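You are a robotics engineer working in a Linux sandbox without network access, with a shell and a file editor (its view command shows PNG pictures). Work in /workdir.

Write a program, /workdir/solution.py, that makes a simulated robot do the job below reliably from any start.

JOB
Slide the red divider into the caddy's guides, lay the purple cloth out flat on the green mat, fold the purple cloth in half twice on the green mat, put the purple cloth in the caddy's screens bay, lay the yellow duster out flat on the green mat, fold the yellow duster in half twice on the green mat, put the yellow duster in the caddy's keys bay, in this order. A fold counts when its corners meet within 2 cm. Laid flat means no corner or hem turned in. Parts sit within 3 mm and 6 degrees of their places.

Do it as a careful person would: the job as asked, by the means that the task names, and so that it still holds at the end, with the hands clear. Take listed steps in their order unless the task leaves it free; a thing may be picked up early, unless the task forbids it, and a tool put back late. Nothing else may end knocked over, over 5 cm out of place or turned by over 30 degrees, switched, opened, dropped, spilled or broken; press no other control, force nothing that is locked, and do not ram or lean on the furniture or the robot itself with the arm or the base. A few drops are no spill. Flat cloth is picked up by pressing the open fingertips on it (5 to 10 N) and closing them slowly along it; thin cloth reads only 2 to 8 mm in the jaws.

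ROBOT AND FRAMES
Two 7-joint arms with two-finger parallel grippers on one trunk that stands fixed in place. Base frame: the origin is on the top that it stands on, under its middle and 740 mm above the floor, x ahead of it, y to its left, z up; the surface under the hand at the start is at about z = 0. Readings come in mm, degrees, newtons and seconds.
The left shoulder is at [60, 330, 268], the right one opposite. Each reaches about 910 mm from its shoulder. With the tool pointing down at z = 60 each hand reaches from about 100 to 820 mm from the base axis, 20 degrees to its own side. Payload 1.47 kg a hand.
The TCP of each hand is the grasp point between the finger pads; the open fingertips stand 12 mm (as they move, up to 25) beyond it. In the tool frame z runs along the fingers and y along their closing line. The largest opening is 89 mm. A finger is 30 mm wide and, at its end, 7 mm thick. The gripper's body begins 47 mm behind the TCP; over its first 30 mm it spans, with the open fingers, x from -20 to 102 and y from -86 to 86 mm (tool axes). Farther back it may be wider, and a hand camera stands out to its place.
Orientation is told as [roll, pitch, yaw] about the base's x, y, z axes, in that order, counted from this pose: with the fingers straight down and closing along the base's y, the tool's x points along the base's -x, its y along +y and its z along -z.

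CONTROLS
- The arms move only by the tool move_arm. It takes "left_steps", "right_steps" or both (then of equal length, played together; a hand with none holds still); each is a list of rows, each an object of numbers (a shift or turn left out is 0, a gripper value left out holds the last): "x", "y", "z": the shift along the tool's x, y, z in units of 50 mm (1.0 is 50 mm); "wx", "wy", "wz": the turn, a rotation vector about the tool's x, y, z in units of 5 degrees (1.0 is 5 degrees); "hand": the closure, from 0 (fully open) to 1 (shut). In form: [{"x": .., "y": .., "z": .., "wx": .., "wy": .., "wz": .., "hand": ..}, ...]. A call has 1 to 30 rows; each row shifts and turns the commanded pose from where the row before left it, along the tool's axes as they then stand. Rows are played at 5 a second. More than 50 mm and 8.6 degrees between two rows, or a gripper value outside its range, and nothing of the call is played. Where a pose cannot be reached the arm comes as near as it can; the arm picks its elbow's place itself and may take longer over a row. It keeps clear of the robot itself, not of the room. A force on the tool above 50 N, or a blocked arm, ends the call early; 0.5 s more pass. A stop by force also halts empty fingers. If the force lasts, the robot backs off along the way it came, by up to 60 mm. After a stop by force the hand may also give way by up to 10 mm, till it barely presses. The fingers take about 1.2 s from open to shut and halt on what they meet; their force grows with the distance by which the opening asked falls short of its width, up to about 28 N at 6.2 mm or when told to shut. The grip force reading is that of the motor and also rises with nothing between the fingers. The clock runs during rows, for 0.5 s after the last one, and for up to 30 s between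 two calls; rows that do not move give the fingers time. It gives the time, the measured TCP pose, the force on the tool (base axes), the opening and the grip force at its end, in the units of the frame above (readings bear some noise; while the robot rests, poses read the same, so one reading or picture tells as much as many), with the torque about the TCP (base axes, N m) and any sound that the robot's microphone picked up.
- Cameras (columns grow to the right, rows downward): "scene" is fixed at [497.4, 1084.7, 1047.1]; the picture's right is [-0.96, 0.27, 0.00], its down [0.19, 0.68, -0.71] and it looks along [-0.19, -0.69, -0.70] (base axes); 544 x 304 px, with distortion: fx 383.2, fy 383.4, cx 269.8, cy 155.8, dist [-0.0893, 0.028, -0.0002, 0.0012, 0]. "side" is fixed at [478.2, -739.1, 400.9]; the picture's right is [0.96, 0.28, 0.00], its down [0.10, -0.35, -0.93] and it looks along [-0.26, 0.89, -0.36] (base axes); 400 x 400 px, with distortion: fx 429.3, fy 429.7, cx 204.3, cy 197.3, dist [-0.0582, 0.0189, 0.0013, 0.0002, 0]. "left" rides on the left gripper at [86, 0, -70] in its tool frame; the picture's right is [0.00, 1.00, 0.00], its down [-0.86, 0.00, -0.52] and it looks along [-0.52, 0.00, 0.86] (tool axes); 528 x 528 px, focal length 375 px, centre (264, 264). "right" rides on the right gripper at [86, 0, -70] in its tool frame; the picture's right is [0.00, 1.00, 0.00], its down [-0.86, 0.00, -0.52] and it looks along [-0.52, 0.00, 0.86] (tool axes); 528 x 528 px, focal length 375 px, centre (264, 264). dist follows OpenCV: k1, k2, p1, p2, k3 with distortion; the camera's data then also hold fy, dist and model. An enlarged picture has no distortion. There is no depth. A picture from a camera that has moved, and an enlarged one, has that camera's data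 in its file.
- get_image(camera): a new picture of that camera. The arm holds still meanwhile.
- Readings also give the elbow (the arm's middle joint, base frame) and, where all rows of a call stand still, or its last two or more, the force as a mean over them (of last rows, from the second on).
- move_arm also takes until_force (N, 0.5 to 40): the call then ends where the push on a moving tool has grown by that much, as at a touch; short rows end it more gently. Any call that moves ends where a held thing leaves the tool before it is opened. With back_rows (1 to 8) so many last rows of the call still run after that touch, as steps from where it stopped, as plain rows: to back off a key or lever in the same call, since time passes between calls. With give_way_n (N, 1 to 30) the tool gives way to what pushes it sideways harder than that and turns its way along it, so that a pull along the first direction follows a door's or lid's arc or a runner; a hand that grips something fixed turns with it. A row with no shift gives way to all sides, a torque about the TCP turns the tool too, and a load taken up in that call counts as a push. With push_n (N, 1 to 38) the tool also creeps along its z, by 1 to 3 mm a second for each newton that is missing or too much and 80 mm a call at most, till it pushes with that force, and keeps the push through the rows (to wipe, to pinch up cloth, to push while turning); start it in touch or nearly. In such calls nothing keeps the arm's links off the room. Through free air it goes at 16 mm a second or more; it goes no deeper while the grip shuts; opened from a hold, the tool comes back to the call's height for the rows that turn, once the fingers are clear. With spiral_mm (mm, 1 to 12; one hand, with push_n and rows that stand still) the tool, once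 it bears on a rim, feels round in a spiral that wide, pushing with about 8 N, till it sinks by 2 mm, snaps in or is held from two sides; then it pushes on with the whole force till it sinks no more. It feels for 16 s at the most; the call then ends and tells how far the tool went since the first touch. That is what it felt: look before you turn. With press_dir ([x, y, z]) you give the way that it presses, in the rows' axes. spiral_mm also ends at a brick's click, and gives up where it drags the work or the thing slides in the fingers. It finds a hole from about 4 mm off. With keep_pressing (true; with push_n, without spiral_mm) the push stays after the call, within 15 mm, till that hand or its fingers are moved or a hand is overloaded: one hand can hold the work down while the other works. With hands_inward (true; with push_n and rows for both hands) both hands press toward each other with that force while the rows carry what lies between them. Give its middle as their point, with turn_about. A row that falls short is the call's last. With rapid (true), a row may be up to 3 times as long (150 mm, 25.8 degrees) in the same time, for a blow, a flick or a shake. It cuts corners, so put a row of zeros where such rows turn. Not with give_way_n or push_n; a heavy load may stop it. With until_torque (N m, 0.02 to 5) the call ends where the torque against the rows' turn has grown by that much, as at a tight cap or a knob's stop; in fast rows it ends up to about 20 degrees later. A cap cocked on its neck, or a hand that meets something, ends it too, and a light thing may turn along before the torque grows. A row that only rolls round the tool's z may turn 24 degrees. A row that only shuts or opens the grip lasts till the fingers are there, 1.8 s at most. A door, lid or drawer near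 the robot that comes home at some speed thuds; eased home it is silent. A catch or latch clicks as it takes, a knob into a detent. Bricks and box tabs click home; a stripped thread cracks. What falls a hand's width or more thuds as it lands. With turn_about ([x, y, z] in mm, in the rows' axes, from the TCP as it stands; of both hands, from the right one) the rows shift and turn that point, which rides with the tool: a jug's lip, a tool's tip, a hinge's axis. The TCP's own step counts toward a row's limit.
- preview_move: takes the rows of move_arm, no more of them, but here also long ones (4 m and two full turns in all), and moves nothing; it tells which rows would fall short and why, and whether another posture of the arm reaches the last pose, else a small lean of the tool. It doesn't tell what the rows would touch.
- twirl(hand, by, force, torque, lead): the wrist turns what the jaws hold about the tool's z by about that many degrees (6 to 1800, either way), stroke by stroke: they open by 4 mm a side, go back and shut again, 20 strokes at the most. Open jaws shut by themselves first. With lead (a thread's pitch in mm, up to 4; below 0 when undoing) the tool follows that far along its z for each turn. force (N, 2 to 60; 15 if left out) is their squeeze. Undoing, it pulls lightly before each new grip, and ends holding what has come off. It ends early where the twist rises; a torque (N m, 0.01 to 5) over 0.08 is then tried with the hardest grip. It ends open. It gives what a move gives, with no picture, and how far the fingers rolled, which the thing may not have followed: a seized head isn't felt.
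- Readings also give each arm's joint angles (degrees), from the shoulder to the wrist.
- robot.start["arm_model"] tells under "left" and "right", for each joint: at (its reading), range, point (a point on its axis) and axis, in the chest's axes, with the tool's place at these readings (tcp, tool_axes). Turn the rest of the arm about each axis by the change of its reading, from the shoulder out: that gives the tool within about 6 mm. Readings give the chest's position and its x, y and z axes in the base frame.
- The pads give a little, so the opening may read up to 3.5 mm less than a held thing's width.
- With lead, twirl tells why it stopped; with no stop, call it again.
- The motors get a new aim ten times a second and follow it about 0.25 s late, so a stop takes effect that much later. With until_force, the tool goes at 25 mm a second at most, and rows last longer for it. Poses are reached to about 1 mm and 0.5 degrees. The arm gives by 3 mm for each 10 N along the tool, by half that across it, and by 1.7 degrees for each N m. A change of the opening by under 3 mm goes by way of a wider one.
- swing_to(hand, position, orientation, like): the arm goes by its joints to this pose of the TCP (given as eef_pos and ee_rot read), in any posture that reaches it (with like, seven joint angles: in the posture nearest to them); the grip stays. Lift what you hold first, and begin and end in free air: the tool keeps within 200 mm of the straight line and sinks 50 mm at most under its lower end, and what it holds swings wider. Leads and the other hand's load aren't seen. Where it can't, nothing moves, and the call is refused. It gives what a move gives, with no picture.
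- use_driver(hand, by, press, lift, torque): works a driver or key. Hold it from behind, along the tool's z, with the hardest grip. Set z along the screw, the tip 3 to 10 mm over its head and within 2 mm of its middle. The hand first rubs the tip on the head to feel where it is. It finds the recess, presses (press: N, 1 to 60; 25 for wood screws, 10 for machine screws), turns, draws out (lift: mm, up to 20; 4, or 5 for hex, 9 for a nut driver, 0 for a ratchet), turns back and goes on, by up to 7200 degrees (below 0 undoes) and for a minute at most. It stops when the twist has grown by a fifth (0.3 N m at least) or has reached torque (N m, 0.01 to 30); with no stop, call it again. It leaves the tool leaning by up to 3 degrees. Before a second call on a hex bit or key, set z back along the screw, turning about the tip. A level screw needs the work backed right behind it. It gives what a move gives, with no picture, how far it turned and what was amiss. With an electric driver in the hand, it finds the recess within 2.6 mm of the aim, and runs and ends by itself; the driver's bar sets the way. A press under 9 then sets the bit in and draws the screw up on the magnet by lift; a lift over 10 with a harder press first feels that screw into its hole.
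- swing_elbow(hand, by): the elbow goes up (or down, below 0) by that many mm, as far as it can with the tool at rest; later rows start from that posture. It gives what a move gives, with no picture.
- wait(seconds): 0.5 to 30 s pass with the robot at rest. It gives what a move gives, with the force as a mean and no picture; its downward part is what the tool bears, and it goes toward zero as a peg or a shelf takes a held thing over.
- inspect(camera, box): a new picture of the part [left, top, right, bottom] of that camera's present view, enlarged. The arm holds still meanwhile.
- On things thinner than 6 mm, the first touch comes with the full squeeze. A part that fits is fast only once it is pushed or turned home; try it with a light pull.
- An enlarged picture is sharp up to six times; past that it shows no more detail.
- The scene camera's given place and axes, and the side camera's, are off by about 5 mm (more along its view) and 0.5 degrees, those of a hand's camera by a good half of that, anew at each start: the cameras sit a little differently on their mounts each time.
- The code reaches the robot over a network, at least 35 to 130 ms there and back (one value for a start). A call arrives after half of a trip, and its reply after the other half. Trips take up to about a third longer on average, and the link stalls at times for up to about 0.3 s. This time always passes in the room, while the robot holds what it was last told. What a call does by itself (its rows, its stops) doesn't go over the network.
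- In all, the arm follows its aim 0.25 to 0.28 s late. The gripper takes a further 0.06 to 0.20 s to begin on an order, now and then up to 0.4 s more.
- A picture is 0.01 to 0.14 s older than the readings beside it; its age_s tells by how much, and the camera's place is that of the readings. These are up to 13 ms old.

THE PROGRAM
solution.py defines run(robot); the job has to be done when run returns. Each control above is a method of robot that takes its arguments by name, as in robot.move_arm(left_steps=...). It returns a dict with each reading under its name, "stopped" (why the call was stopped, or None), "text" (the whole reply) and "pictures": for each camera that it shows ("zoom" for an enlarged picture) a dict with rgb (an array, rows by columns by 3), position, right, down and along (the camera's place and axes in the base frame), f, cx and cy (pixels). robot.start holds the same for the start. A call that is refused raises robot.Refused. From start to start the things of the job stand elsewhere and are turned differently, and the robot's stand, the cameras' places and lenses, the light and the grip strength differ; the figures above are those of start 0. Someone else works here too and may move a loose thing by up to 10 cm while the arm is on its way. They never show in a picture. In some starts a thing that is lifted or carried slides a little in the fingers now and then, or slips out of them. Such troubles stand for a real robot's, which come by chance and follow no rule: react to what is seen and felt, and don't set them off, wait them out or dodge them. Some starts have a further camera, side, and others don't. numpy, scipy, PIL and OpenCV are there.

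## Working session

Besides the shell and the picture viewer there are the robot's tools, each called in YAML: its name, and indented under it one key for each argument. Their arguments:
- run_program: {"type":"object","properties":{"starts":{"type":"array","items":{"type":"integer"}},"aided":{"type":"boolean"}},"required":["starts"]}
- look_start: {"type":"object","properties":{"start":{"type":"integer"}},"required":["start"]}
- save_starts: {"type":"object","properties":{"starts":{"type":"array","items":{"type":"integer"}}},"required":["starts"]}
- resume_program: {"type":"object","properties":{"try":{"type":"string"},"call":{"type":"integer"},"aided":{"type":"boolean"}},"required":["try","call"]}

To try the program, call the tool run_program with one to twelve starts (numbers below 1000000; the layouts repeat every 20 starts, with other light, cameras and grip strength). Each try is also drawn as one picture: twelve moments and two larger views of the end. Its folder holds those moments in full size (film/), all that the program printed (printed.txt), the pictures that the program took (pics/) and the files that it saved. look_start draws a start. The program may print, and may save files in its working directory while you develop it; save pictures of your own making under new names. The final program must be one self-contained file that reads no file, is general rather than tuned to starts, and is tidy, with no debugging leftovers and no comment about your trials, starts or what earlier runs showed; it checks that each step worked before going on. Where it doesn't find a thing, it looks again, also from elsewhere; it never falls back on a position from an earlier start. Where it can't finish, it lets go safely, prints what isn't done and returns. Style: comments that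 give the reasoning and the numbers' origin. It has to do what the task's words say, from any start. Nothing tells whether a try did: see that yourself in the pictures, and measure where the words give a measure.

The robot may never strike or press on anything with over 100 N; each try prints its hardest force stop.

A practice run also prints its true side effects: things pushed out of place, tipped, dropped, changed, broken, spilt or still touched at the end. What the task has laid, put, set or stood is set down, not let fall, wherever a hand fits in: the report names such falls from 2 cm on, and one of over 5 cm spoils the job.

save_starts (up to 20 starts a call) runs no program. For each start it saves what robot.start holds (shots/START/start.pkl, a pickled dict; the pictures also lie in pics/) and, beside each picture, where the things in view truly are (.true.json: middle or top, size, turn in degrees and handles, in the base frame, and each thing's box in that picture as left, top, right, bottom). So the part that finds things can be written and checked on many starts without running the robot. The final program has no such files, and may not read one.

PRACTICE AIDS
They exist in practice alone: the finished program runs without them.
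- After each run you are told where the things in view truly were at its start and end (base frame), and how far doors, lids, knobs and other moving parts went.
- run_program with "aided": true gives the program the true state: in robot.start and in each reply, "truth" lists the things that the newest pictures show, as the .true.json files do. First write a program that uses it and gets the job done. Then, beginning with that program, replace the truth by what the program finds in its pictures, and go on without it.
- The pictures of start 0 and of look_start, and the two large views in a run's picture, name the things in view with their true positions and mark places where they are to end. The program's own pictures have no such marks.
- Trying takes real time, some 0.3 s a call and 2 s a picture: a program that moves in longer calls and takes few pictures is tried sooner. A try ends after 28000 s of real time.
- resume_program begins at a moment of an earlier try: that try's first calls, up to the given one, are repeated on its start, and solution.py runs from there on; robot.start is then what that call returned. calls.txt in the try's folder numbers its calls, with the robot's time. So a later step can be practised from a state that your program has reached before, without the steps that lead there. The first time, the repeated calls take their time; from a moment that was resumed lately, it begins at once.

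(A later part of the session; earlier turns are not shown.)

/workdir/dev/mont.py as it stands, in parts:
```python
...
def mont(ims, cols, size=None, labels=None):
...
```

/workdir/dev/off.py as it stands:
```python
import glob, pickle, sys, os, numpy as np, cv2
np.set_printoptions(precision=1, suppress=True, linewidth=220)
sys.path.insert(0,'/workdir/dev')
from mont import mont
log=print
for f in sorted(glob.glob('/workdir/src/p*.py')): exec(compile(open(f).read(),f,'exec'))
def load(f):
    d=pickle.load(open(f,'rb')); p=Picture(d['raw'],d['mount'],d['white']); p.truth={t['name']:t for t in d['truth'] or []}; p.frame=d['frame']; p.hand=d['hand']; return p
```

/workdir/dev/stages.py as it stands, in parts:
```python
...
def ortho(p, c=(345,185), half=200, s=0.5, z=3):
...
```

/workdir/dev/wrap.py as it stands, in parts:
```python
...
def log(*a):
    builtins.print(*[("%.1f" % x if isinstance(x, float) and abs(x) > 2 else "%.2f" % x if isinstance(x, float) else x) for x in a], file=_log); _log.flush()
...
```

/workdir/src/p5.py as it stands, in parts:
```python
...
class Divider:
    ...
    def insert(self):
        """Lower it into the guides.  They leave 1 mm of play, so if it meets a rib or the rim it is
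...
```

```bash
cd /workdir; sed -n 915,996p runs/073_start51/log.txt | grep -v "^  mv.* l \[" | cut -c1-175; python3 - <<'EOF'
import sys; sys.path.insert(0,'/workdir/dev')
from stages import *
d='/workdir/runs/073_start51'
ks=[m.group(1) for l in open(d+'/log.txt').readlines()[914:1000] for m in [re.match(r"SHAPE (k\d+)",l)] if m]
cv2.imwrite('/workdir/tmp/m.png',mont([ortho(load(d+'/'+k+'.pkl'),np.array([400,-140]),190,0.9,6) for k in ks],4,None,ks))
EOF
```

```text
  mv#679 5 t=1639.1 T=3653 r [ 403.  -210.2  112.5 -179.6   -0.1   -0.1] e[0.8 0.4 2.5] F[-0.2  0.6  0.2] o14.9   
  mv#680 8 t=1641.3 T=3654 r [ 363.3 -163.5  337.9 -179.9  -19.    -0. ] e[2.3 0.9 2.1] F[-0.1  0.   0.3] o88.4   
   TRUTH k681 [[339, -120, 7], [335, -176, 5], [337, -135, 17], [339, -123, 14]] open 0.25 top 30.0
SHAPE k681 cover 0.25 corners [[462, -104], [333, -124], [362, -250], [479, -229]] sides [131.3 129.5 119.2 125.9] missing [4.4 6.1 1.5 0.6] crooked [1.7 7.6 3.1 2.4]
STOWED -4.0
NOTE m48 out-4
AGAIN
  mv#682 8 t=1643.6 T=3656 r [ 348.6 -139.7  259.7 -146.8   -0.2    0.1] e[-1.4  0.3 -0.3] F[ 0.   0.1 -0.6] o88.4   
  mv#683 7 t=1645.5 T=3657 r [ 346.9 -176.3  336.2 -179.8  -19.     0.2] e[-1.4  0.3  0.4] F[-0.1 -0.3 -0. ] o88.4   
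   TRUTH k684 [[339, -120, 7], [335, -176, 5], [337, -135, 17], [339, -123, 14]] open 0.25 top 30.0
SHAPE k684 cover 0.26 corners [[463, -103], [332, -125], [361, -251], [479, -229]] sides [132.9 129.6 120.6 127.2] missing [4.5 6.1 2.7 0.6] crooked [2.1 7.6 3.4 2.7]
NOTE shake
  mv#685 11 t=1648.4 T=3661 r [ 364.9 -143.6   45.4 -217.9    0.7    0.4] e[-1.  -0.2  2.4] F[-0.8  0.2 13.3] o35.5   
  mv#686 3 t=1649.6 T=3662 r [ 367.7 -140.7   43.8 -217.9    1.3    0.8] e[ 1.8  2.7 11.8] F[-3.5  1.  35.3] o38.0   SHORT t: 1649.6 | left_eef_pos: [351.1, 520.8, 258.5] | le
  mv#687 11 t=1653.0 T=3670 r [ 364.2 -144.2   46.7 -217.9    0.3    0. ] e[-1.7 -0.8 14.7] F[-0.7 -1.7 10.3] o13.6 {'push_n': 8}  
  mv#688 4 t=1654.8 T=3674 r [ 364.4 -142.9   45.5 -217.8    0.4    0.3] e[-1.5  0.5 -1.2] F[-0.8 -1.6  4.9] o0.0 {'push_n': 6}  
  mv#689 3 t=1656.0 T=3677 r [ 364.  -144.    57.1 -217.7    0.2    0.4] e[-1.9 -0.6 -0.4] F[-0.6  0.3 -0.1] o0.0   
TAKE 27 {'right': 0.0}
  mv#690 5 t=1657.9 T=3681 r [ 364.7 -141.7  110.3 -217.7    0.2    0.4] e[0.7 2.3 0.3] F[ 0.4 -0.7 -0.5] o11.8   
  mv#691 6 t=1659.5 T=3684 r [ 368.9 -140.3   85.1 -217.8    0.6    0.3] e[ 3.   3.1 42.1] F[0.2 0.1 2.2] o45.2  STOP stopped in row 5 (right hand): the force on the tool pass
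  mv#692 4 t=1660.8 T=3689 r [ 365.9 -145.1   43.3 -218.    -0.1    0.1] e[ 0.  -1.7  0.3] F[ 0.6 -1.7  4.8] o48.3   
  mv#693 3 t=1662.7 T=3693 r [ 367.3 -144.4   40.6 -218.2   -0.4   -0.2] e[ 1.4 -1.   8.6] F[-5.4 -1.4 26.5] o50.4   
  mv#694 12 t=1694.4 T=3738 r [ 367.2 -143.7   44.3 -217.8   -0.4    0.1] e[ 1.3 -0.3 12.3] F[ 1.3 -0.3  8.2] o29.9 {'push_n': 8}  
  mv#695 5 t=1715.2 T=3760 r [ 366.4 -143.8   44.3 -217.8   -0.4    0.2] e[ 0.5 -0.4  0. ] F[1.8 0.1 5.8] o29.9 {'push_n': 6}  
  mv#696 3 t=1716.3 T=3764 r [ 365.5 -145.3   47.4 -217.7   -0.3    0.2] e[-0.4 -1.9 -8.9] F[ 0.6  0.6 -0.2] o29.9  STOP stopped in row 3 (right hand): the held thing left the
TAKE 35 {'right': 29.9}
  mv#697 5 t=1719.5 T=3769 r [ 364.9 -145.   110.9 -217.8   -0.6    0.2] e[-0.4  0.1  0.9] F[-0.2  0.   0.8] o50.1   
  mv#698 6 t=1721.4 T=3773 r [ 367.1 -144.    46.3 -218.    -0.2   -0.2] e[ 1.2 -0.6  3.3] F[ 2.5 -1.4  4.3] o42.4   
  mv#699 3 t=1723.1 T=3777 r [ 368.2 -142.8   36.4 -218.3   -0.2   -0.5] e[2.3 0.6 4.4] F[ 1.4 -2.4 16.3] o42.9   
  mv#700 11 t=1749.8 T=3831 r [ 367.7 -144.1   37.6 -218.2   -0.2   -0.4] e[ 1.8 -0.7  5.6] F[ 2.4 -2.2  8.2] o35.9 {'push_n': 8}  
  mv#701 4 t=1759.9 T=3849 r [ 367.2 -144.9   38.1 -218.4   -0.3   -0.4] e[ 1.3 -1.5  0.5] F[ 2.2 -3.   6.1] o30.2 {'push_n': 6} STOP stopped in row 3 (right hand): the held t
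  mv#702 3 t=1760.9 T=3851 r [ 366.8 -144.3   42.2 -218.3   -0.2   -0.3] e[-0.4  0.6 -7.9] F[-0.6 -0.1  0.3] o30.3  STOP stopped in row 3 (right hand): the held thing left the
TAKE 30 {'right': 30.3}
  mv#703 5 t=1767.3 T=3862 r [ 366.3 -144.7  110.  -218.3   -0.3   -0.4] e[-0.3 -0.2  0. ] F[-0.6  1.   0.3] o42.7   
  mv#704 5 t=1769.7 T=3864 r [ 366.3 -145.6  155.  -218.3   -0.3   -0.4] e[-0.1 -0.8  0. ] F[-0.2  0.6  0.5] o54.5   
  mv#705 12 t=1772.7 T=3867 r [ 349.  -140.5  259.6 -147.    -0.3    0.1] e[-1.  -0.5 -0.4] F[-0.3 -0.3 -0.2] o54.5   
  mv#715 5 t=1785.1 T=3882 r [ 257.  -131.7  334.9 -134.9  -13.8  -13.5] e[-1.6 -0.3 -0.9] F[-0.8 -0.2  0. ] o88.5   
  mv#717 8 t=1787.4 T=3884 r [ 373.8 -126.   338.3 -179.9  -19.3    0.1] e[ 0.  -0.1  2.5] F[ 0.3  0.2 -0.5] o88.5   
   TRUTH k718 [[361, -71, 8], [357, -126, 5], [359, -85, 17], [360, -73, 14]] open 0.25 top 30.0
SHAPE k718 cover 0.26 corners [[485, -51], [354, -75], [385, -204], [503, -176]] sides [133.1 132.2 120.9 125.6] missing [4.4 6.3 4.3 0.4] crooked [2.3 8.2 1.9 2.3]
DRAG Edge(place=array([ 381.3, -189.9]), inward=array([1. , 0.2])) -255.6
  mv#719 15 t=1791.3 T=3890 r [ 390.4 -187.9   40.7 -255.7   -1.9   -0.5] e[ 1.2  0.  -2.3] F[-0.9  1.   2.9] o38.0   
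  mv#720 3 t=1792.5 T=3894 r [ 390.7 -187.6   36.  -255.8   -2.    -0.5] e[1.5 0.3 4. ] F[-0.5  0.2  8.2] o37.1   
  mv#721 11 t=1795.8 T=3904 r [ 399.7 -186.5   36.4 -255.6   -1.5   -0.1] e[ 0.4 -1.2  4.4] F[-3.8 -0.5  8.1] o33.2 {'push_n': 10}  
  mv#722 4 t=1797.2 T=3908 r [ 405.4 -185.2   36.9 -255.5   -1.5   -0.2] e[-0.2 -1.5  0.5] F[-2.2 -2.9  4.6] o33.2 {'push_n': 6}  
  mv#723 3 t=1798.3 T=3911 r [ 408.3 -183.5   46.9 -255.5   -2.    -0.2] e[ 0.7 -0.3 -2. ] F[-0.6 -0.3  0. ] o33.2   
TAKE 26 {'right': 33.2}
  mv#724 5 t=1800.1 T=3914 r [ 406.7 -183.7  110.6 -255.4   -2.    -0.7] e[-0.1  0.2  0.6] F[ 0.2  0.7 -0.2] o45.3   
  mv#725 6 t=1801.8 T=3916 r [ 391.5 -186.6   69.7 -255.5   -1.8   -0.4] e[-1.5  0.3 26.7] F[0.2 0.  1. ] o41.7  STOP stopped in row 6 (right hand): the force on the tool pass
  mv#726 4 t=1803.8 T=3920 r [ 395.2 -187.4   46.3 -255.7   -2.4   -0.5] e[ 2.2 -0.5  3.3] F[0.7 1.2 8.3] o46.0   
  mv#727 3 t=1804.9 T=3922 r [ 395.5 -187.2   45.  -256.    -2.4   -0.4] e[ 2.5 -0.3 13. ] F[-1.  -0.1  2.5] o44.5  STOP stopped in row 3 (right hand): the held thing left the
  mv#728 12 t=1807.9 T=3930 r [ 407.4 -184.3   37.2 -256.    -2.4   -0.3] e[-0.2 -0.2 -7.8] F[-4.6 -0.8 12.3] o33.6 {'push_n': 10}  
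  mv#729 5 t=1809.5 T=3932 r [ 415.3 -182.    37.6 -255.9   -2.2   -0.2] e[-0.5 -0.   0.4] F[-1.8 -0.6  6.5] o33.6 {'push_n': 6}  
  mv#730 3 t=1810.8 T=3936 r [ 418.4 -182.    48.  -255.8   -2.3   -0.3] e[ 0.6 -0.5 -1.6] F[-0.4 -0.3  0.3] o32.7  STOP stopped in row 3 (right hand): the held thing left the
TAKE 34 {'right': 32.7}
  mv#731 5 t=1813.7 T=3937 r [ 415.1 -182.6  110.6 -255.9   -2.2   -0.2] e[-1.5 -0.4  0.6] F[0.6 0.6 0.1] o45.0   
  mv#732 6 t=1815.8 T=3940 r [ 395.6 -188.1   69.  -255.9   -2.6   -0.2] e[ 5.  -0.6 26. ] F[-1.6 -0.5  5.9] o37.7  STOP stopped in row 6 (right hand): the force on the tool p
  mv#733 4 t=1817.4 T=3943 r [ 394.7 -188.    68.4 -256.    -3.1    0.5] e[ 4.1 -0.5 25.4] F[-1.2  0.1  7. ] o37.7  STOP stopped in row 4 (right hand): the force on the tool p
  mv#735 17 t=1823.2 T=3947 r [ 348.5 -141.4  260.2 -146.8   -0.4   -0.4] e[-1.5 -1.4  0.2] F[-0.4 -0.2 -0.2] o49.0   
  mv#745 7 t=1836.0 T=3956 r [ 443.5  -80.5  337.8 -179.9  -19.1   -0.4] e[-0.3  0.7  2. ] F[-0.   0.1 -0.1] o88.5   
   TRUTH k746 [[435, -65, 8], [433, -121, 5], [434, -79, 17], [435, -68, 14]] open 0.25 top 30.0
SHAPE k746 cover 0.26 corners [[560, -44], [429, -69], [462, -198], [580, -169]] sides [133.4 133.3 121.4 126.8] missing [4.3 6.3 3.7 0.3] crooked [2.  8.2 3.4 2.2]
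DRAG Edge(place=array([559.8, -57.3]), inward=array([-1. , -0.2])) -75.7
  mv#747 19 t=1840.7 T=3961 r [552.8 -57.9  42.1 -75.6   1.8   0.3] e[ 0.9  1.4 -0.9] F[ 0.6 -0.1  0.1] o33.6   
  mv#748 3 t=1841.8 T=3964 r [551.6 -59.3  31.9 -75.6   1.8   0.3] e[-0.3 -0.  -0.1] F[ 0.  -0.7  0.9] o33.6   
  mv#749 11 t=1844.6 T=3973 r [545.  -60.8  31.3 -75.5   1.6   0.1] e[ 3.3  1.1 -0.7] F[-0.2  0.3  9.3] o12.4 {'push_n': 10}  
  mv#750 4 t=1846.0 T=3978 r [538.3 -62.5  31.4 -75.5   1.7  -0.1] e[2.9 1.  0.1] F[ 1.1 -0.4  6.2] o4.6 {'push_n': 6}  
  mv#751 3 t=1847.2 T=3982 r [533.9 -64.3  38.7 -75.4   1.8  -0.1] e[ 0.4 -0.3 -4.7] F[-0.5 -0.9 -0.2] o2.6   
TAKE 26 {'right': 2.6}
  mv#752 30 t=1853.8 T=4007 r [ 470.3   29.2  410.3 -215.3    0.6   -0.2] e[-12.4   7.   -9.7] F[ 0.1 -0.2 -0.6] o2.6   SHORT t: 1853.8 | left_eef_pos: [346.7, 520.5, 261.1] |
  mv#753 11 t=1856.6 T=4020 r [ 481.2   21.6  420.1 -269.7    0.    -0.2] e[-1.5 -0.6  0.1] F[-0.3 -0.1 -0.1] o2.0   
```

View /workdir/tmp/m.png

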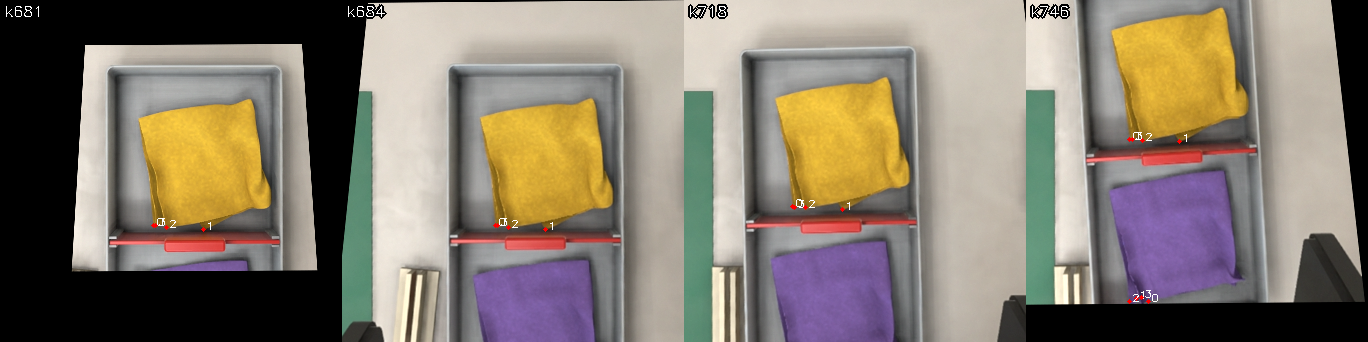

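```bash
cd /workdir && wc -l src/p*.py && cat src/p6.py
```

```text
  112 src/p0.py
  143 src/p1.py
  148 src/p2.py
   84 src/p3.py
  137 src/p4.py
  269 src/p5.py
  566 src/p6.py
   17 src/p7.py
 1476 total
# ------------------------------------------------------------------- a cloth

def fingertips(xy, z, yaw, lean=UPRIGHT, gap=None, rows=1):
    """The waypoint that puts the fingertips, not the TCP, at a place."""
    return Way(at(xy, z) - tool_axes(yaw, lean)[:, 2] * FINGERTIP, yaw, lean, gap, None, rows)


def jaws_along(direction, near):
    """The yaw, near another, at which the fingers close along a direction."""
    return nearest(heading(direction) + 90, near, 180)


def clearance(grips):
    """The room between the two hands; grips maps each to (spot, yaw).  Seen from above, a hand
    lies within 55 mm of its axis, its two knuckles and a point toward its camera."""
    cores = [spot + np.array([[0, 0], [0, 31], [0, -31], [-72, 0]]) @ [toward(yaw), toward(yaw + 90)]
             for spot, yaw in grips.values()]
    return cKDTree(cores[0]).query(cores[1])[0].min() - 2 * 55


def within_travel(hand, spot, yaw):
    return np.clip(yaw, easy_yaw(hand, spot) - 166, easy_yaw(hand, spot) + 166)


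class Cloth:
    """Spreads, folds and stows one cloth."""

    INSET = 22  # from a corner to the middle of a finger, which is 30 mm wide
    BITE = 26  # of cloth, gathered into the jaws: a loop half as high holds without reaching past the pads
    LEAN = 35  # of a hand that sets a hem down, so that the hem falls outward; more, and its body meets the table
    # Laying hanging cloth down: (distance before the end, height) as shares of its
    # length.  The hands run ahead of the slack, so the cloth is always drawn straight.
    LAYING = ((1.12, 1.04), (0.92, 0.84), (0.68, 0.65), (0.4, 0.39), (0.16, 0.13), (0.0, 0.0))
    # Drawing the packet over the rim: (distance past the bay's middle, height) of the fingertips.
    # Its front is on the floor before its tail leaves the rim, so no corner can swing under it.
    STOWING = ((-112, 130), (-60, 95), (-27, 44), (2, 16), (46, 14))

    def __init__(self, bench, colour, name):
        self.bench, self.arms, self.eyes = bench, bench.arms, bench.eyes
        self.colour, self.name = colour, name
        self.ahead, self.left = bench.mat.axes
        self.home = bench.mat.middle + 31 * self.ahead - 24 * self.left
        self.apart = {hand: heading(self.ahead) - 180 + 90 * SIDE[hand] for hand in HANDS}  # yaws with the cameras outward
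        self.last_seen = None

    # Seeing

    def shape_in(self, picture, layers=1):
        z = MAT_TOP + 1 + CLOTH_LAYER * layers
        blobs = picture.blobs(self.colour, z, 4000)
        return Shape(picture, blobs[0], z) if blobs else None

    def find(self, spot, layers=1):
        """The cloth's shape from straight above, wherever it lies."""
        def from_above(spot):
            hand = self.bench.hand_for(spot)
            self.eyes.go_to(hand, at(spot, 430), nearest(self.bench.mat.angle, easy_yaw(hand, spot), 90))
            return self.shape_in(self.eyes.snap(hand, at(spot, 0), 440 if layers < 4 else 260), layers)

        for place in self.bench.sightings(self.colour, 4000, spot):
            for _ in range(3):
                shape = from_above(place)
                if shape is None:
                    break
                if shape.whole and length(shape.middle - place) < 80:
                    tlog(self.colour)  # DEV
                    log("SHAPE k%03d cover" % CALLS[0], shape.cover, "corners", shape.corners.round().astype(int).tolist(), "sides", shape.sides(), "missing", shape.missing(), "crooked", shape.crooked())  # DEV
                    self.last_seen = shape.middle
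                    return shape
                place = shape.middle
        raise Unfinished(f"the {self.name} is not to be seen")

    # Working with the fingertips

    def approach(self, hand, spot, yaw, lean, gap):
        """The way to a spot on the table, ending just over it."""
        height = max(self.arms.place(hand)[2] - FINGERTIP, 75)
        return [Way(z=height + FINGERTIP), fingertips(spot, min(height, 110), yaw, lean, gap),
                fingertips(spot, 18, yaw, lean, gap, 3)]

    def stroke(self, strokes, forces, lead=0.0):
        """Press the fingertips on the cloth and take their gap through some stages, each with its
        force.  strokes maps a hand to (pin, outward, yaw, tilt, gaps): the inner finger stays at
        pin and holds the cloth, the outer one moves.  tilt lowers the outer finger by that angle."""
        arms = self.arms
        paths = {hand: self.approach(hand, pin + out * gaps[0] / 2, yaw, out * tilt, gaps[0])
                 for hand, (pin, out, yaw, tilt, gaps) in strokes.items()}
        if not (arms.go(paths, rest=1) or arms.go({hand: path[-1] for hand, path in paths.items()}, rest=1)):
            return False
        arms.go({hand: fingertips(pin + out * gaps[0] / 2, 7, yaw, out * tilt, rows=3)
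                 for hand, (pin, out, yaw, tilt, gaps) in strokes.items()})
        for stage, force in enumerate(forces):
            paths = {}
            for hand, (_, out, _, _, gaps) in strokes.items():
                first, last = gaps[stage:stage + 2]
                start = arms.place(hand)[:2] - out * lead * (stage == 0)
                # Steps of under 3 mm would make the fingers open first.
                paths[hand] = [Way(rows=1 if stage else 6)] + [
                    Way(start + out * (gap - first) / 2, gap=gap)
                    for gap in np.linspace(first, last, int(abs(last - first) / 4) + 1)[1:]]
            arms.go(paths, push_n=force)
        return True

    def holds(self, *hands):
        """One layer reads 1.2 mm or more, empty jaws 0.5 mm or less, the caddy's wall over 12."""
        return all(0.7 < self.arms.gap(hand) < 12 for hand in hands)

    def clamp(self, grips, bite, force, lead=0.0):
        """Pinch up hems; grips maps a hand to (edge, yaw).  The outer finger, lowered by 2 degrees, rides
        on the mat and pushes the edge, with all its layers, into a loop between the pads.  An edge with
        no way inward stands for a ridge in the topmost layer, on which both fingers close alike."""
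        arms = self.arms
        if not self.stroke({hand: (edge.place + edge.inward * bite, -edge.inward, yaw, 2, (bite + 8, bite / 2, 0))
                            for hand, (edge, yaw) in grips.items()}, (force, 6), lead):
            return False
        arms.go({hand: Way(arms.place(hand) + at(2 * edge.inward, 12), gap=0) for hand, (edge, _) in grips.items()}, step=7, rest=1)
        log("TAKE", bite, {h: arms.gap(h) for h in grips})  # DEV
        return True

    def take(self, grips, bite, force):
        """Clamp a single layer, again where the jaws stay empty or cloth that lies crosswise props them open."""
        for depth, thickest in ((bite, 6), (bite + 8, 6), (bite + 3, 12)):
            if not self.clamp(grips, depth, force):
                break
            grips = {hand: grip for hand, grip in grips.items() if not self.holds(hand) or self.arms.gap(hand) > thickest}
            if not grips:
                return True
            self.let_go(*grips)
        return False

    def let_go(self, *hands):
        """Open a little and draw the fingers off along their own length."""
        arms = self.arms
        paths = {}
        for hand in hands:
            back = arms.place(hand) - 45 * tool_axes(arms.yaw(hand), arms.aim[hand][4:])[:, 2]
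            paths[hand] = [Way(gap=arms.gap(hand) + 12), Way(back, rows=3), Way(z=max(back[2], 110))]
        arms.go(paths)

    def slide(self, moves, force, gap=60, turn=0.0):
        """Press both fingertips on the topmost layer and move it; moves maps a hand to (spot, shift, yaw)."""
        if self.stroke({hand: (spot, np.zeros(2), yaw, 0, [gap]) for hand, (spot, _, yaw) in moves.items()}, []):
            self.arms.go({hand: [Way(rows=8), Way(spot + shift, yaw + turn)] for hand, (spot, shift, yaw) in moves.items()},
                         step=3, push_n=force)
        self.rise(*moves)

    def rise(self, *hands):
        """Lift hands off the cloth.  The robot may take that for the loss of a thing and stop, so it is told twice."""
        if not self.arms.go({hand: Way(z=100) for hand in hands}):
            self.arms.go({hand: Way(z=100) for hand in hands})

    def iron(self, grips, reach=57):
        """Stroke the cloth outward to where its edge is to be, so that what has curled over lies flat again.
        The inner finger is the lower one, by 1.5 degrees, so it holds harder than the outer one drags."""
        log("IRON")  # DEV
        self.stroke({hand: (edge.place + edge.inward * reach, -edge.inward, yaw, -1.5, (4, reach))
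                     for hand, (edge, yaw) in grips.items()}, [5])
        self.rise(*grips)

    # Spreading

    def lay(self, ends, yaws, way, drop, lean=0.0, step=30):
        """Lay hanging cloth down along a direction, so that the fingertips come to these ends."""
        self.lower({hand: [fingertips(spot, MAT_TOP + 9 + drop * z, within_travel(hand, spot, yaws[hand]),
                                      self.ahead * np.interp(e, (0, 0.92), (lean, 12 * max(0, way @ self.ahead))))
                           for e, z in self.LAYING for spot in [end - drop * e * way]] for hand, end in ends.items()}, step)
        return self.holds(*ends)

    def stretch(self, over, across, yaws):
        """Lift the cloth with both hands over a spot and pull it taut along a direction.  Returns their distance."""
        arms = self.arms
        places = [arms.place(hand)[:2] for hand in HANDS]
        middle, slack = np.mean(places, 0), length(places[0] - places[1]) - 3
        swing = nearest(heading(places[0] - places[1]) - heading(across), 0)
        arms.go({hand: [Way(at(middle + (over - middle) * f + SIDE[hand] * slack / 2 * toward(heading(across) + swing * (1 - f)),
                               100 + 220 * min(1, 1.5 * f)), np.interp(f, (0, 1), (arms.yaw(hand), yaws[hand])), UPRIGHT)
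                        for f in np.linspace(0, 1, 5)] for hand in HANDS}, step=40, rest=1)
        return self.tauten()

    def tauten(self):
        """Move the hands apart until the cloth between them pulls.  Returns their distance, less the overrun."""
        arms = self.arms
        middle = (arms.place("left") + arms.place("right")) / 2
        if self.holds(*HANDS):
            arms.go({hand: Way(middle + 170 * unit(arms.place(hand) - middle)) for hand in HANDS}, step=3, until_force=2)
        log("SPAN", length(arms.place("left") - arms.place("right")) - 5, arms.gap("left"), arms.gap("right"))  # DEV
        return min(length(arms.place("left") - arms.place("right")) - 5, 310)

    def draw_out(self, hand, yaw):
        """Let the cloth hang free from one hand and draw it across the mat, to the near left."""
        way = toward(heading(self.left) + 35)
        end = self.home + 45 * self.left + 150 * way
        start = end - 380 * way
        self.arms.go({hand: [Way(z=100), Way(at((self.arms.place(hand)[:2] + self.home) / 2, 380)),
                             Way(at(start, 420), within_travel(hand, start, yaw), UPRIGHT)]}, step=35, rest=4)
        return self.holds(hand) and self.lay({hand: end}, {hand: yaw}, 1.1 * way, 310)

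    def ridge_grip(self, hand, shape, tip, liking=None):
        """The grip (place, yaw) that pinches a ridge along the line that halves a tip, or None."""
        inward = unit(sum(unit(shape.point(tip + way * 30) - shape.point(tip + way * 4)) for way in (1, -1)))
        place = shape.point(tip) + 25 * inward  # there the corner is wide enough for both fingers
        yaw = nearest(heading(inward), liking or easy_yaw(hand, place))
        if liking and abs(yaw - liking) > 110:
            yaw = nearest(yaw, liking, 180)
        yaw = within_travel(hand, place, yaw)
        hands = {hand: (place, yaw), None: (self.arms.place(OTHER[hand])[:2], self.arms.yaw(OTHER[hand]))}
        if clearance(hands) > 15 and self.bench.free(place) and self.bench.reaches(hand, place):
            return Edge(place, np.zeros(2)), yaw

    def corner_grip(self, hand, shape, tip, liking=None):
        """The grip (hem, yaw) at a tip, or None.  The camera is to stand off beyond the tip:
        then the hem runs toward the other hand without a twist when the cloth is stretched."""
        grips = []
        for way in (1, -1):
            hem = shape.hem(tip, way, 12)  # the finger covers the tip itself
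            straight = wanted = nearest(heading(hem.inward) - 90 * way, liking or easy_yaw(hand, hem.place))
            if liking and abs(wanted - liking) > 110:
                wanted = nearest(wanted, liking, 180)
            yaw = within_travel(hand, hem.place, wanted)
            hands = {hand: (hem.place + 30 * hem.inward, yaw), None: (self.arms.place(OTHER[hand])[:2], self.arms.yaw(OTHER[hand]))}
            if clearance(hands) > 15 and self.bench.free(hem.place) and self.bench.reaches(hand, hem.place):
                cost = (abs(straight - liking) / 3 if liking else 15 * way) + abs(yaw - wanted) - min(shape.straight(tip, way), 48)
                grips.append((cost, hem, yaw))
        return min(grips, key=lambda grip: grip[0])[1:] if grips else None

    def trailing(self, way):
        """The shape of the cloth that the left hand holds, and the two tips that lie farthest that way."""
        shape = self.shape_in(self.eyes.look("right", at(self.home + 70 * unit(self.ahead - self.left), 400)))
        tlog(self.colour); log("SHAPE k%03d" % CALLS[0])  # DEV
        return shape, sorted(shape.tips() if shape else [], key=lambda tip: -shape.point(tip) @ way)[:2]

    def take_trailing(self, way, ridge):
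        """Take the tip that lies farthest that way with the right hand, by a ridge or by its hem."""
        shape, tips = self.trailing(way)
        for tip in tips:
            liking = nearest(heading(self.arms.place("left")[:2] - shape.point(tip)), self.apart["right"])
            grip = (self.ridge_grip if ridge else self.corner_grip)("right", shape, tip, liking)
            log("TRAIL", grip)  # DEV
            if grip:
                return self.take({"right": grip}, *((33, 8) if ridge else (self.BITE, 10)))
        return False

    def part_layers(self):
        """Slide the upper layer back from the farthest tip, so that the lower one can be taken alone.
        It is turned about the left hand, since a hem that is pushed lengthwise puckers."""
        shape, tips = self.trailing(self.ahead)
        for tip in tips[:1]:
            log("NOTE part")  # DEV
            along = unit(self.arms.place("left")[:2] - shape.point(tip))
            spot = shape.point(tip) + 72 * along + 45 * perp(along)  # both fingers, 60 mm apart, are well on the layer
            self.slide({"right": (spot, 50 * perp(along), jaws_along(along, self.apart["right"]))}, 5)

    def unfurl(self, shape, skip):
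        """Open the cloth.  When it is drawn along by one corner, the opposite one trails last; drawn
< truncated lines 265-322 >
...           break
                self.let_go(*HANDS)
        else:
            return False
        span = self.stretch(self.home, self.left, yaws)
        far = self.home + CLOTH_SIDE / 2 * self.ahead
        if self.lay({hand: far - (self.BITE + 1) * self.ahead + (aside + SIDE[hand] * span / 2) * self.left
                     for hand in HANDS}, yaws, self.ahead, CLOTH_SIDE - 20, self.LEAN):
            self.let_go(*HANDS)
            self.iron_hem(Edge(far, -self.ahead))
        return True

    def iron_hem(self, middle):
        """Iron a whole hem with both hands; a part that is left standing would pull the rest up again."""
        for first in (0.25, 0.06, 0.44):
            self.iron({hand: (middle._replace(place=middle.place + perp(middle.inward) * CLOTH_SIDE * (share - 0.5)),
                              jaws_along(middle.inward, self.apart[hand])) for hand, share in zip(HANDS, (first, first + 0.5))})

    def lacking(self, shape):
        """Places on the full square, each with how far the cloth stays short of it; the worst come first."""
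        square = Rect.around(shape.outline)
        corners = square._replace(size=np.maximum(square.size - 4, CLOTH_SIDE - 4)).corners
        edges = [Edge(a + (b - a) * share, unit(perp(b - a))) for a, b in zip(corners, np.roll(corners, -1, 0))
                 for share in np.linspace(0.06, 0.94, 7)]
        lacks = [length(shape.point(shape.index(edge.place)) - edge.place) for edge in edges]
        log("LACKS", np.array(lacks).round())  # DEV
        return sorted(zip(lacks, edges), key=lambda pair: -pair[0])

    def smooth(self, shape):
        """Iron the hems where they lack most.  Ironing where it is not needed only makes wrinkles."""
        places = self.lacking(shape)[:3]
        for lack, edge in places:
            if lack > max(5, 0.45 * places[0][0]):
                hand = self.bench.hand_for(edge.place + 20 * edge.inward)
                self.iron({hand: (edge, jaws_along(edge.inward, easy_yaw(hand, edge.place)))})

    def tug(self, shape, direction):
        """Slide the cloth a little by its leading hem.  That draws out wrinkles, and the trailing hem if it is turned under."""
        log("NOTE tug")  # DEV
        edge = shape.side_edge(shape.side_toward(direction))
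        hand = self.bench.hand_for(edge.place - 12 * edge.inward - 20 * self.ahead)
        self.slide({hand: (edge.place + 20 * edge.inward, -32 * edge.inward, jaws_along(perp(edge.inward), easy_yaw(hand, edge.place)))}, 7)

    def lower(self, paths, step=30):
        """Follow paths that end on the table.  If the cloth leaves one hand, which stops
        the move, the other still sets it down."""
        if not self.arms.go(paths, step=step):
            self.arms.go({hand: path[-1] for hand, path in paths.items()}, step=5, until_force=8)

    def flat(self, shape, tolerance):
        return shape.sides().min() > CLOTH_SIDE - 4 - tolerance and max(*shape.missing(), *shape.crooked()) < tolerance

    def spread(self, spot):
        """Lay the cloth out flat on the mat.  A measure that has not helped gives way to a more thorough one."""
        smoothed = laid = unfurled = 0
        for attempt in range(24):
            shape = self.find(spot)
            spot = self.home
            if self.flat(shape, min(4 + 2 * smoothed, 8) + attempt / 6):
                if self.bench.mat.outside(shape.outline).max() < 0:
                    log("FLAT")  # DEV
                    return shape
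                self.tug(shape, self.bench.mat.middle - shape.middle)
            elif shape.cover > 0.88 and smoothed < 4:
                if smoothed % 2:
                    self.smooth(shape)
                else:
                    self.tug(shape, self.lacking(shape)[0][1].inward if smoothed else -self.ahead)
                smoothed += 1
            elif shape.cover > 0.55 and laid < 4 and self.lay_by_side(shape):
                smoothed, laid = 1, laid + 1
            else:
                self.unfurl(shape, unfurled // 2)
                smoothed, laid, unfurled = 0, 0, unfurled + 1
            self.let_go(*HANDS)
        raise Unfinished(f"the {self.name} does not lie flat")

    # Folding

    def arc(self, start, end, yaws):
        """Waypoints (share of the way, height) of a fold.  The arc stays inside the half circle round the
        crease, so that the half that is carried hangs slack and does not pull at the half that lies."""
        return [fingertips(start + (end - start) * f, MAT_TOP + 8 + 3 * f + length(end - start) * height,
                           np.interp(f, (0, 1), yaws), unit(end - start) * self.LEAN * max(2 * f - 1, 0))
                for f, height in ((0.25, 0.34), (0.5, 0.46), (0.75, 0.34), (1, 0))]

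    def first_fold(self, shape):
        """Both hands pinch up the middle line until the halves hang together, and lay them
        down ahead.  No hem is touched, so none curls.  Returns the strip, or None."""
        grips = {}
        for hand in HANDS:
            side = shape.side_edge(shape.side_toward(SIDE[hand] * self.left))
            # 1 mm is added since the far hem, which was held, looks a little short.
            spot = shape.crossings(side.place + self.INSET * side.inward, perp(side.inward)).mean(0) + self.ahead
            grips[hand] = (Edge(spot, np.zeros(2)), jaws_along(perp(side.inward), self.apart[hand]))
        end = self.bench.mat.middle + 108 * self.ahead - 22 * self.left
        log("GRIP1", *[g[0].place for g in grips.values()])  # DEV
        if self.take(grips, 25, 8):
            self.arms.go({hand: Way(z=CLOTH_SIDE / 2 + FINGERTIP + 20) for hand in HANDS}, step=15, rest=1)
            span = self.tauten()
            ends = {hand: end + SIDE[hand] * span / 2 * self.left for hand in HANDS}
            # The halves would shift on each other if they met the mat while they swing.
            self.arms.go({hand: Way(ends[hand] - 155 * self.ahead, self.apart[hand]) for hand in HANDS}, step=10, rest=8)
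            self.lay(ends, self.apart, 1.3 * self.ahead, CLOTH_SIDE / 2 - 20, self.LEAN, step=15)
        self.let_go(*HANDS)
        return self.even_out(end - 45 * self.ahead)

    def even_out(self, spot):
        """Slide the strip's upper layer until its hem lies on the lower one's.  Returns the strip, or None."""
        before = dict.fromkeys(HANDS, 0)
        for tolerance in (13, 14, 16, 18):
            strip = self.find(spot, 2)
            log("FOLD1")  # DEV
            if not 0.44 < strip.cover < 0.66:
                return None
            crease = strip.side_edge(strip.side_toward(self.ahead))
            down, along = crease.inward, perp(crease.inward)
            middle = strip.crossings(crease.place + 74 * down, along).mean(0)
            spots, over = {hand: middle - SIDE[hand] * 94 * along for hand in HANDS}, {}
            for hand in HANDS:
                # The longer layer has half of the misfit in excess; a ledge tells that it is the lower one.
                hem, fold = strip.crossings(spots[hand], down)
                misfit, ledge = max(2 * length(hem - fold) - CLOTH_SIDE, 0), strip.ledge(Edge(hem, -down))
                over[hand] = -ledge if ledge > 9 else misfit
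                if before[hand] > 0 and over[hand] > before[hand] + 10:
                    over[hand] = -misfit
            log("NOTE over", *np.round(list(over.values())))  # DEV
            if max(map(abs, over.values())) < tolerance:
                log("NOTE miss%.0f,%.0f" % (strip.missing().max(), strip.crooked().max()))  # DEV
                return strip if max(*strip.missing(), *strip.crooked()) < 16 else None
            twist = (over["right"] - over["left"]) / length(spots["left"] - spots["right"])
            self.slide({hand: (spots[hand] + over[hand] / 2 * down, 74 * twist * along - over[hand] * down, jaws_along(down, self.apart[hand]))
                        for hand in HANDS}, 4.5, turn=np.degrees(twist))
            before = over
        return None

    def second_fold(self, strip):
        """The left hand carries the strip's right end over to its left end.  Two hands have no room
        there; it holds near the two loose corners, and the crease is stiff enough to follow.
        Returns the packet, or None."""
        arms, hand = self.arms, "left"
        bite = self.BITE + 9  # the lower layer slips by that much as the loop forms
        for share in (0.32, 0.42, 0.28, 0.38):
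            self.bench.park("right")
            end = strip.side_toward(-self.left)
            hem, goal = strip.side_edge(end, share), strip.side_edge(end + 2, 1 - share)
            yaw = jaws_along(hem.inward, easy_yaw(hand, strip.middle))
            # Both layers read 2 to 6 mm; jaws that are propped open wider hold the upper one alone.
            if self.clamp({hand: (hem, yaw)}, bite, 10, lead=4) and 1.7 < arms.gap(hand) < 6.5:
                break
            self.let_go(hand)
            self.iron({hand: (hem, yaw)}, bite + 30)
            strip = self.even_out(strip.middle)
            if not strip:
                return None
        else:
            return None
        self.lower({hand: self.arc(arms.place(hand)[:2], goal.place + goal.inward * (bite + 8), (yaw, jaws_along(goal.inward, yaw)))}, 18)
        held = self.holds(hand)
        # It is set down short of its goal.  The end lacks twice what the new crease lies off
        # the strip's middle, and the 12 mm that the crease's roundness takes up.
        seen = held and self.shape_in(self.eyes.look("right", at(strip.middle, 360)), 4)
        if seen:
            beyond, aside = ((seen.outline - strip.corners.mean(0)) @ np.array([goal.inward, perp(goal.inward)]).T).T
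            crease = beyond[(np.abs(aside) < 50) & (np.abs(beyond) < 30)]
            lack = 2 * np.median(crease) + 12 if len(crease) else 0
            tlog(self.colour); log("NOTE lack%.0f" % lack)  # DEV
            arms.go({hand: Way(arms.place(hand)[:2] - max(lack, 0) * goal.inward)}, step=4, rest=1)
            self.bench.park("right")
        self.let_go(hand)
        if held:
            for share in (0.5, 0.12, 0.88):
                self.iron({hand: (strip.side_edge(end + 2, share), yaw)}, bite + 21)
        packet = self.find(strip.middle + CLOTH_SIDE / 4 * self.left, 4)
        log("FOLD2"); log("NOTE m%.0f" % packet.misfit())  # DEV
        return packet

    def shake_out(self):
        """Undo the folds: pinch up the topmost layer alone, near its free corner, and draw the cloth out by it."""
        self.bench.park(*HANDS)
        shape = self.find(self.last_seen)
        if shape.cover < 0.7:
            corner = shape.outline[np.argmax(shape.outline @ (self.left - self.ahead))]
            inward = unit(shape.point(shape.index(corner) + np.array([-50, 50])).mean(0) - corner)
            spot = corner + 34 * inward
            if not self.bench.free(spot):
                spot = self.bench.free_spot(shape).place
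            hand = self.bench.hand_for(spot)
            log("NOTE shake")  # DEV
            if self.take({hand: (Edge(spot, np.zeros(2)), jaws_along(perp(inward), easy_yaw(hand, spot)))}, 27, 8):
                self.arms.go({hand: Way(z=220)}, step=20)
                self.draw_out(hand, self.apart[hand])
            self.let_go(hand)

    # Stowing

    def stow(self, packet, end):
        """Take the packet by its thick fold, where no layer can fall open, and draw it over the rim
        into the bay at that end of the caddy, which makes all its layers trail the same way.
        Returns the packet if it lies in the bay."""
        arms, bench, hand = self.arms, self.bench, "right"
        share = 0.36  # along the fold: toward the open side, where nothing else keeps the layers together
        # Bending the fold upright draws the top layer back, so the fingers first lead it forward by as much.
        # A part of that lead stays if the grip has to be taken again.
        for bite, lead in ((21, 20), (21, 10), (22, 6), (24, 4)):
            bench.park("left")
            edge = packet.side_edge(packet.side_toward(-self.left), share)
            # From the outer end of the caddy the camera has the divider in view.
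            yaw = nearest(jaws_along(edge.inward, heading(-end * bench.caddy.axes[0])), easy_yaw(hand, packet.middle))
            # All four layers read 2.8 to 6 mm; with less one is lost, and jaws propped open wider drop the inner two.
            if self.clamp({hand: (edge, yaw)}, bite, 10, lead) and 2.7 < arms.gap(hand) < 6:
                break
            self.let_go(hand)
            packet = self.find(packet.middle, 4)
            log("FOLD2"); log("NOTE m%.0f" % packet.misfit())  # DEV
        else:
            return None
        start = arms.place(hand)[:2]
        arms.go({hand: [fingertips(start + edge.inward * s, z, yaw) for s, z in ((10, 50), (35, 95), (40, 170))]}, step=20)
        for _ in range(3):
            bay = bench.bay(end)
            way = toward(nearest(bay.angle + 90, heading(-edge.inward), 180))
            yaw = jaws_along(way, yaw)
            arms.go({hand: fingertips(bay.middle - way * 115, 170, yaw)}, step=30, rest=2)
            if not bench.track_caddy():
                raise Unfinished("the caddy is not to be seen")
            tlog(self.colour); log("HANG")  # DEV
            if length(bench.bay(end).corners - bay.corners) < 16:
                break
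        bay = bench.bay(end)
        if self.holds(hand):
            middle = bay.middle + (share - 0.5) * CLOTH_SIDE / 2 * perp(way)
            self.lower({hand: [fingertips(middle + way * s, z, yaw) for s, z in self.STOWING]}, 12)
        self.let_go(hand)
        packet = self.find(bay.middle, 4)
        log("STOWED", bay.outside(packet.outline).max()); log("NOTE m%.0f out%.0f" % (packet.misfit(), bay.outside(packet.outline).max()))  # DEV
        return packet if bay.outside(packet.outline).max() < 0 else None

    def put_away(self, end):
        """Spread, fold and stow the cloth; whatever goes wrong, it is spread anew.  The first rounds
        keep a margin under the job's 20 mm; the last ones put having it in its bay before neatness."""
        spot = self.bench.glimpse(self.colour, 4000, self.home)
        for number, tolerance in enumerate((18.5, 18.5, 19, 20, 21, 24, 30, np.inf)):
            if number:
                log("AGAIN")  # DEV
                self.shake_out()
            strip = self.first_fold(self.spread(self.home if number else spot))
            packet = strip and self.second_fold(strip)
            if packet and packet.misfit() < tolerance:
                packet = self.stow(packet, end)
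                if packet and packet.misfit() < tolerance:
                    if packet.misfit() > 21:
                        print(f"Not done: the {self.name} is in its bay, but its corners seem over 2 cm apart")
                    return
        raise Unfinished(f"the {self.name} does not stay folded")
```

```bash
cd /workdir && cat src/p7.py
```

```text
# -------------------------------------------------------------------- the job

def run(robot):
    bench = Bench(robot)
    steps = [("find the green mat", bench.find_mat),
             ("slide the red divider into the guides", lambda: Divider(bench).fit()),
             ("spread, fold and stow the purple cloth", lambda: Cloth(bench, "purple", "purple cloth").put_away(-1)),
             ("spread, fold and stow the yellow duster", lambda: Cloth(bench, "yellow", "yellow duster").put_away(1))]
    try:
        while steps:
            steps[0][1]()
            log("DONE", steps[0][0])  # DEV
            del steps[0]
    except (Unfinished, robot.Refused) as reason:
        print(f"Not done: {'; '.join(name for name, _ in steps)} ({reason})")
    bench.leave()
```

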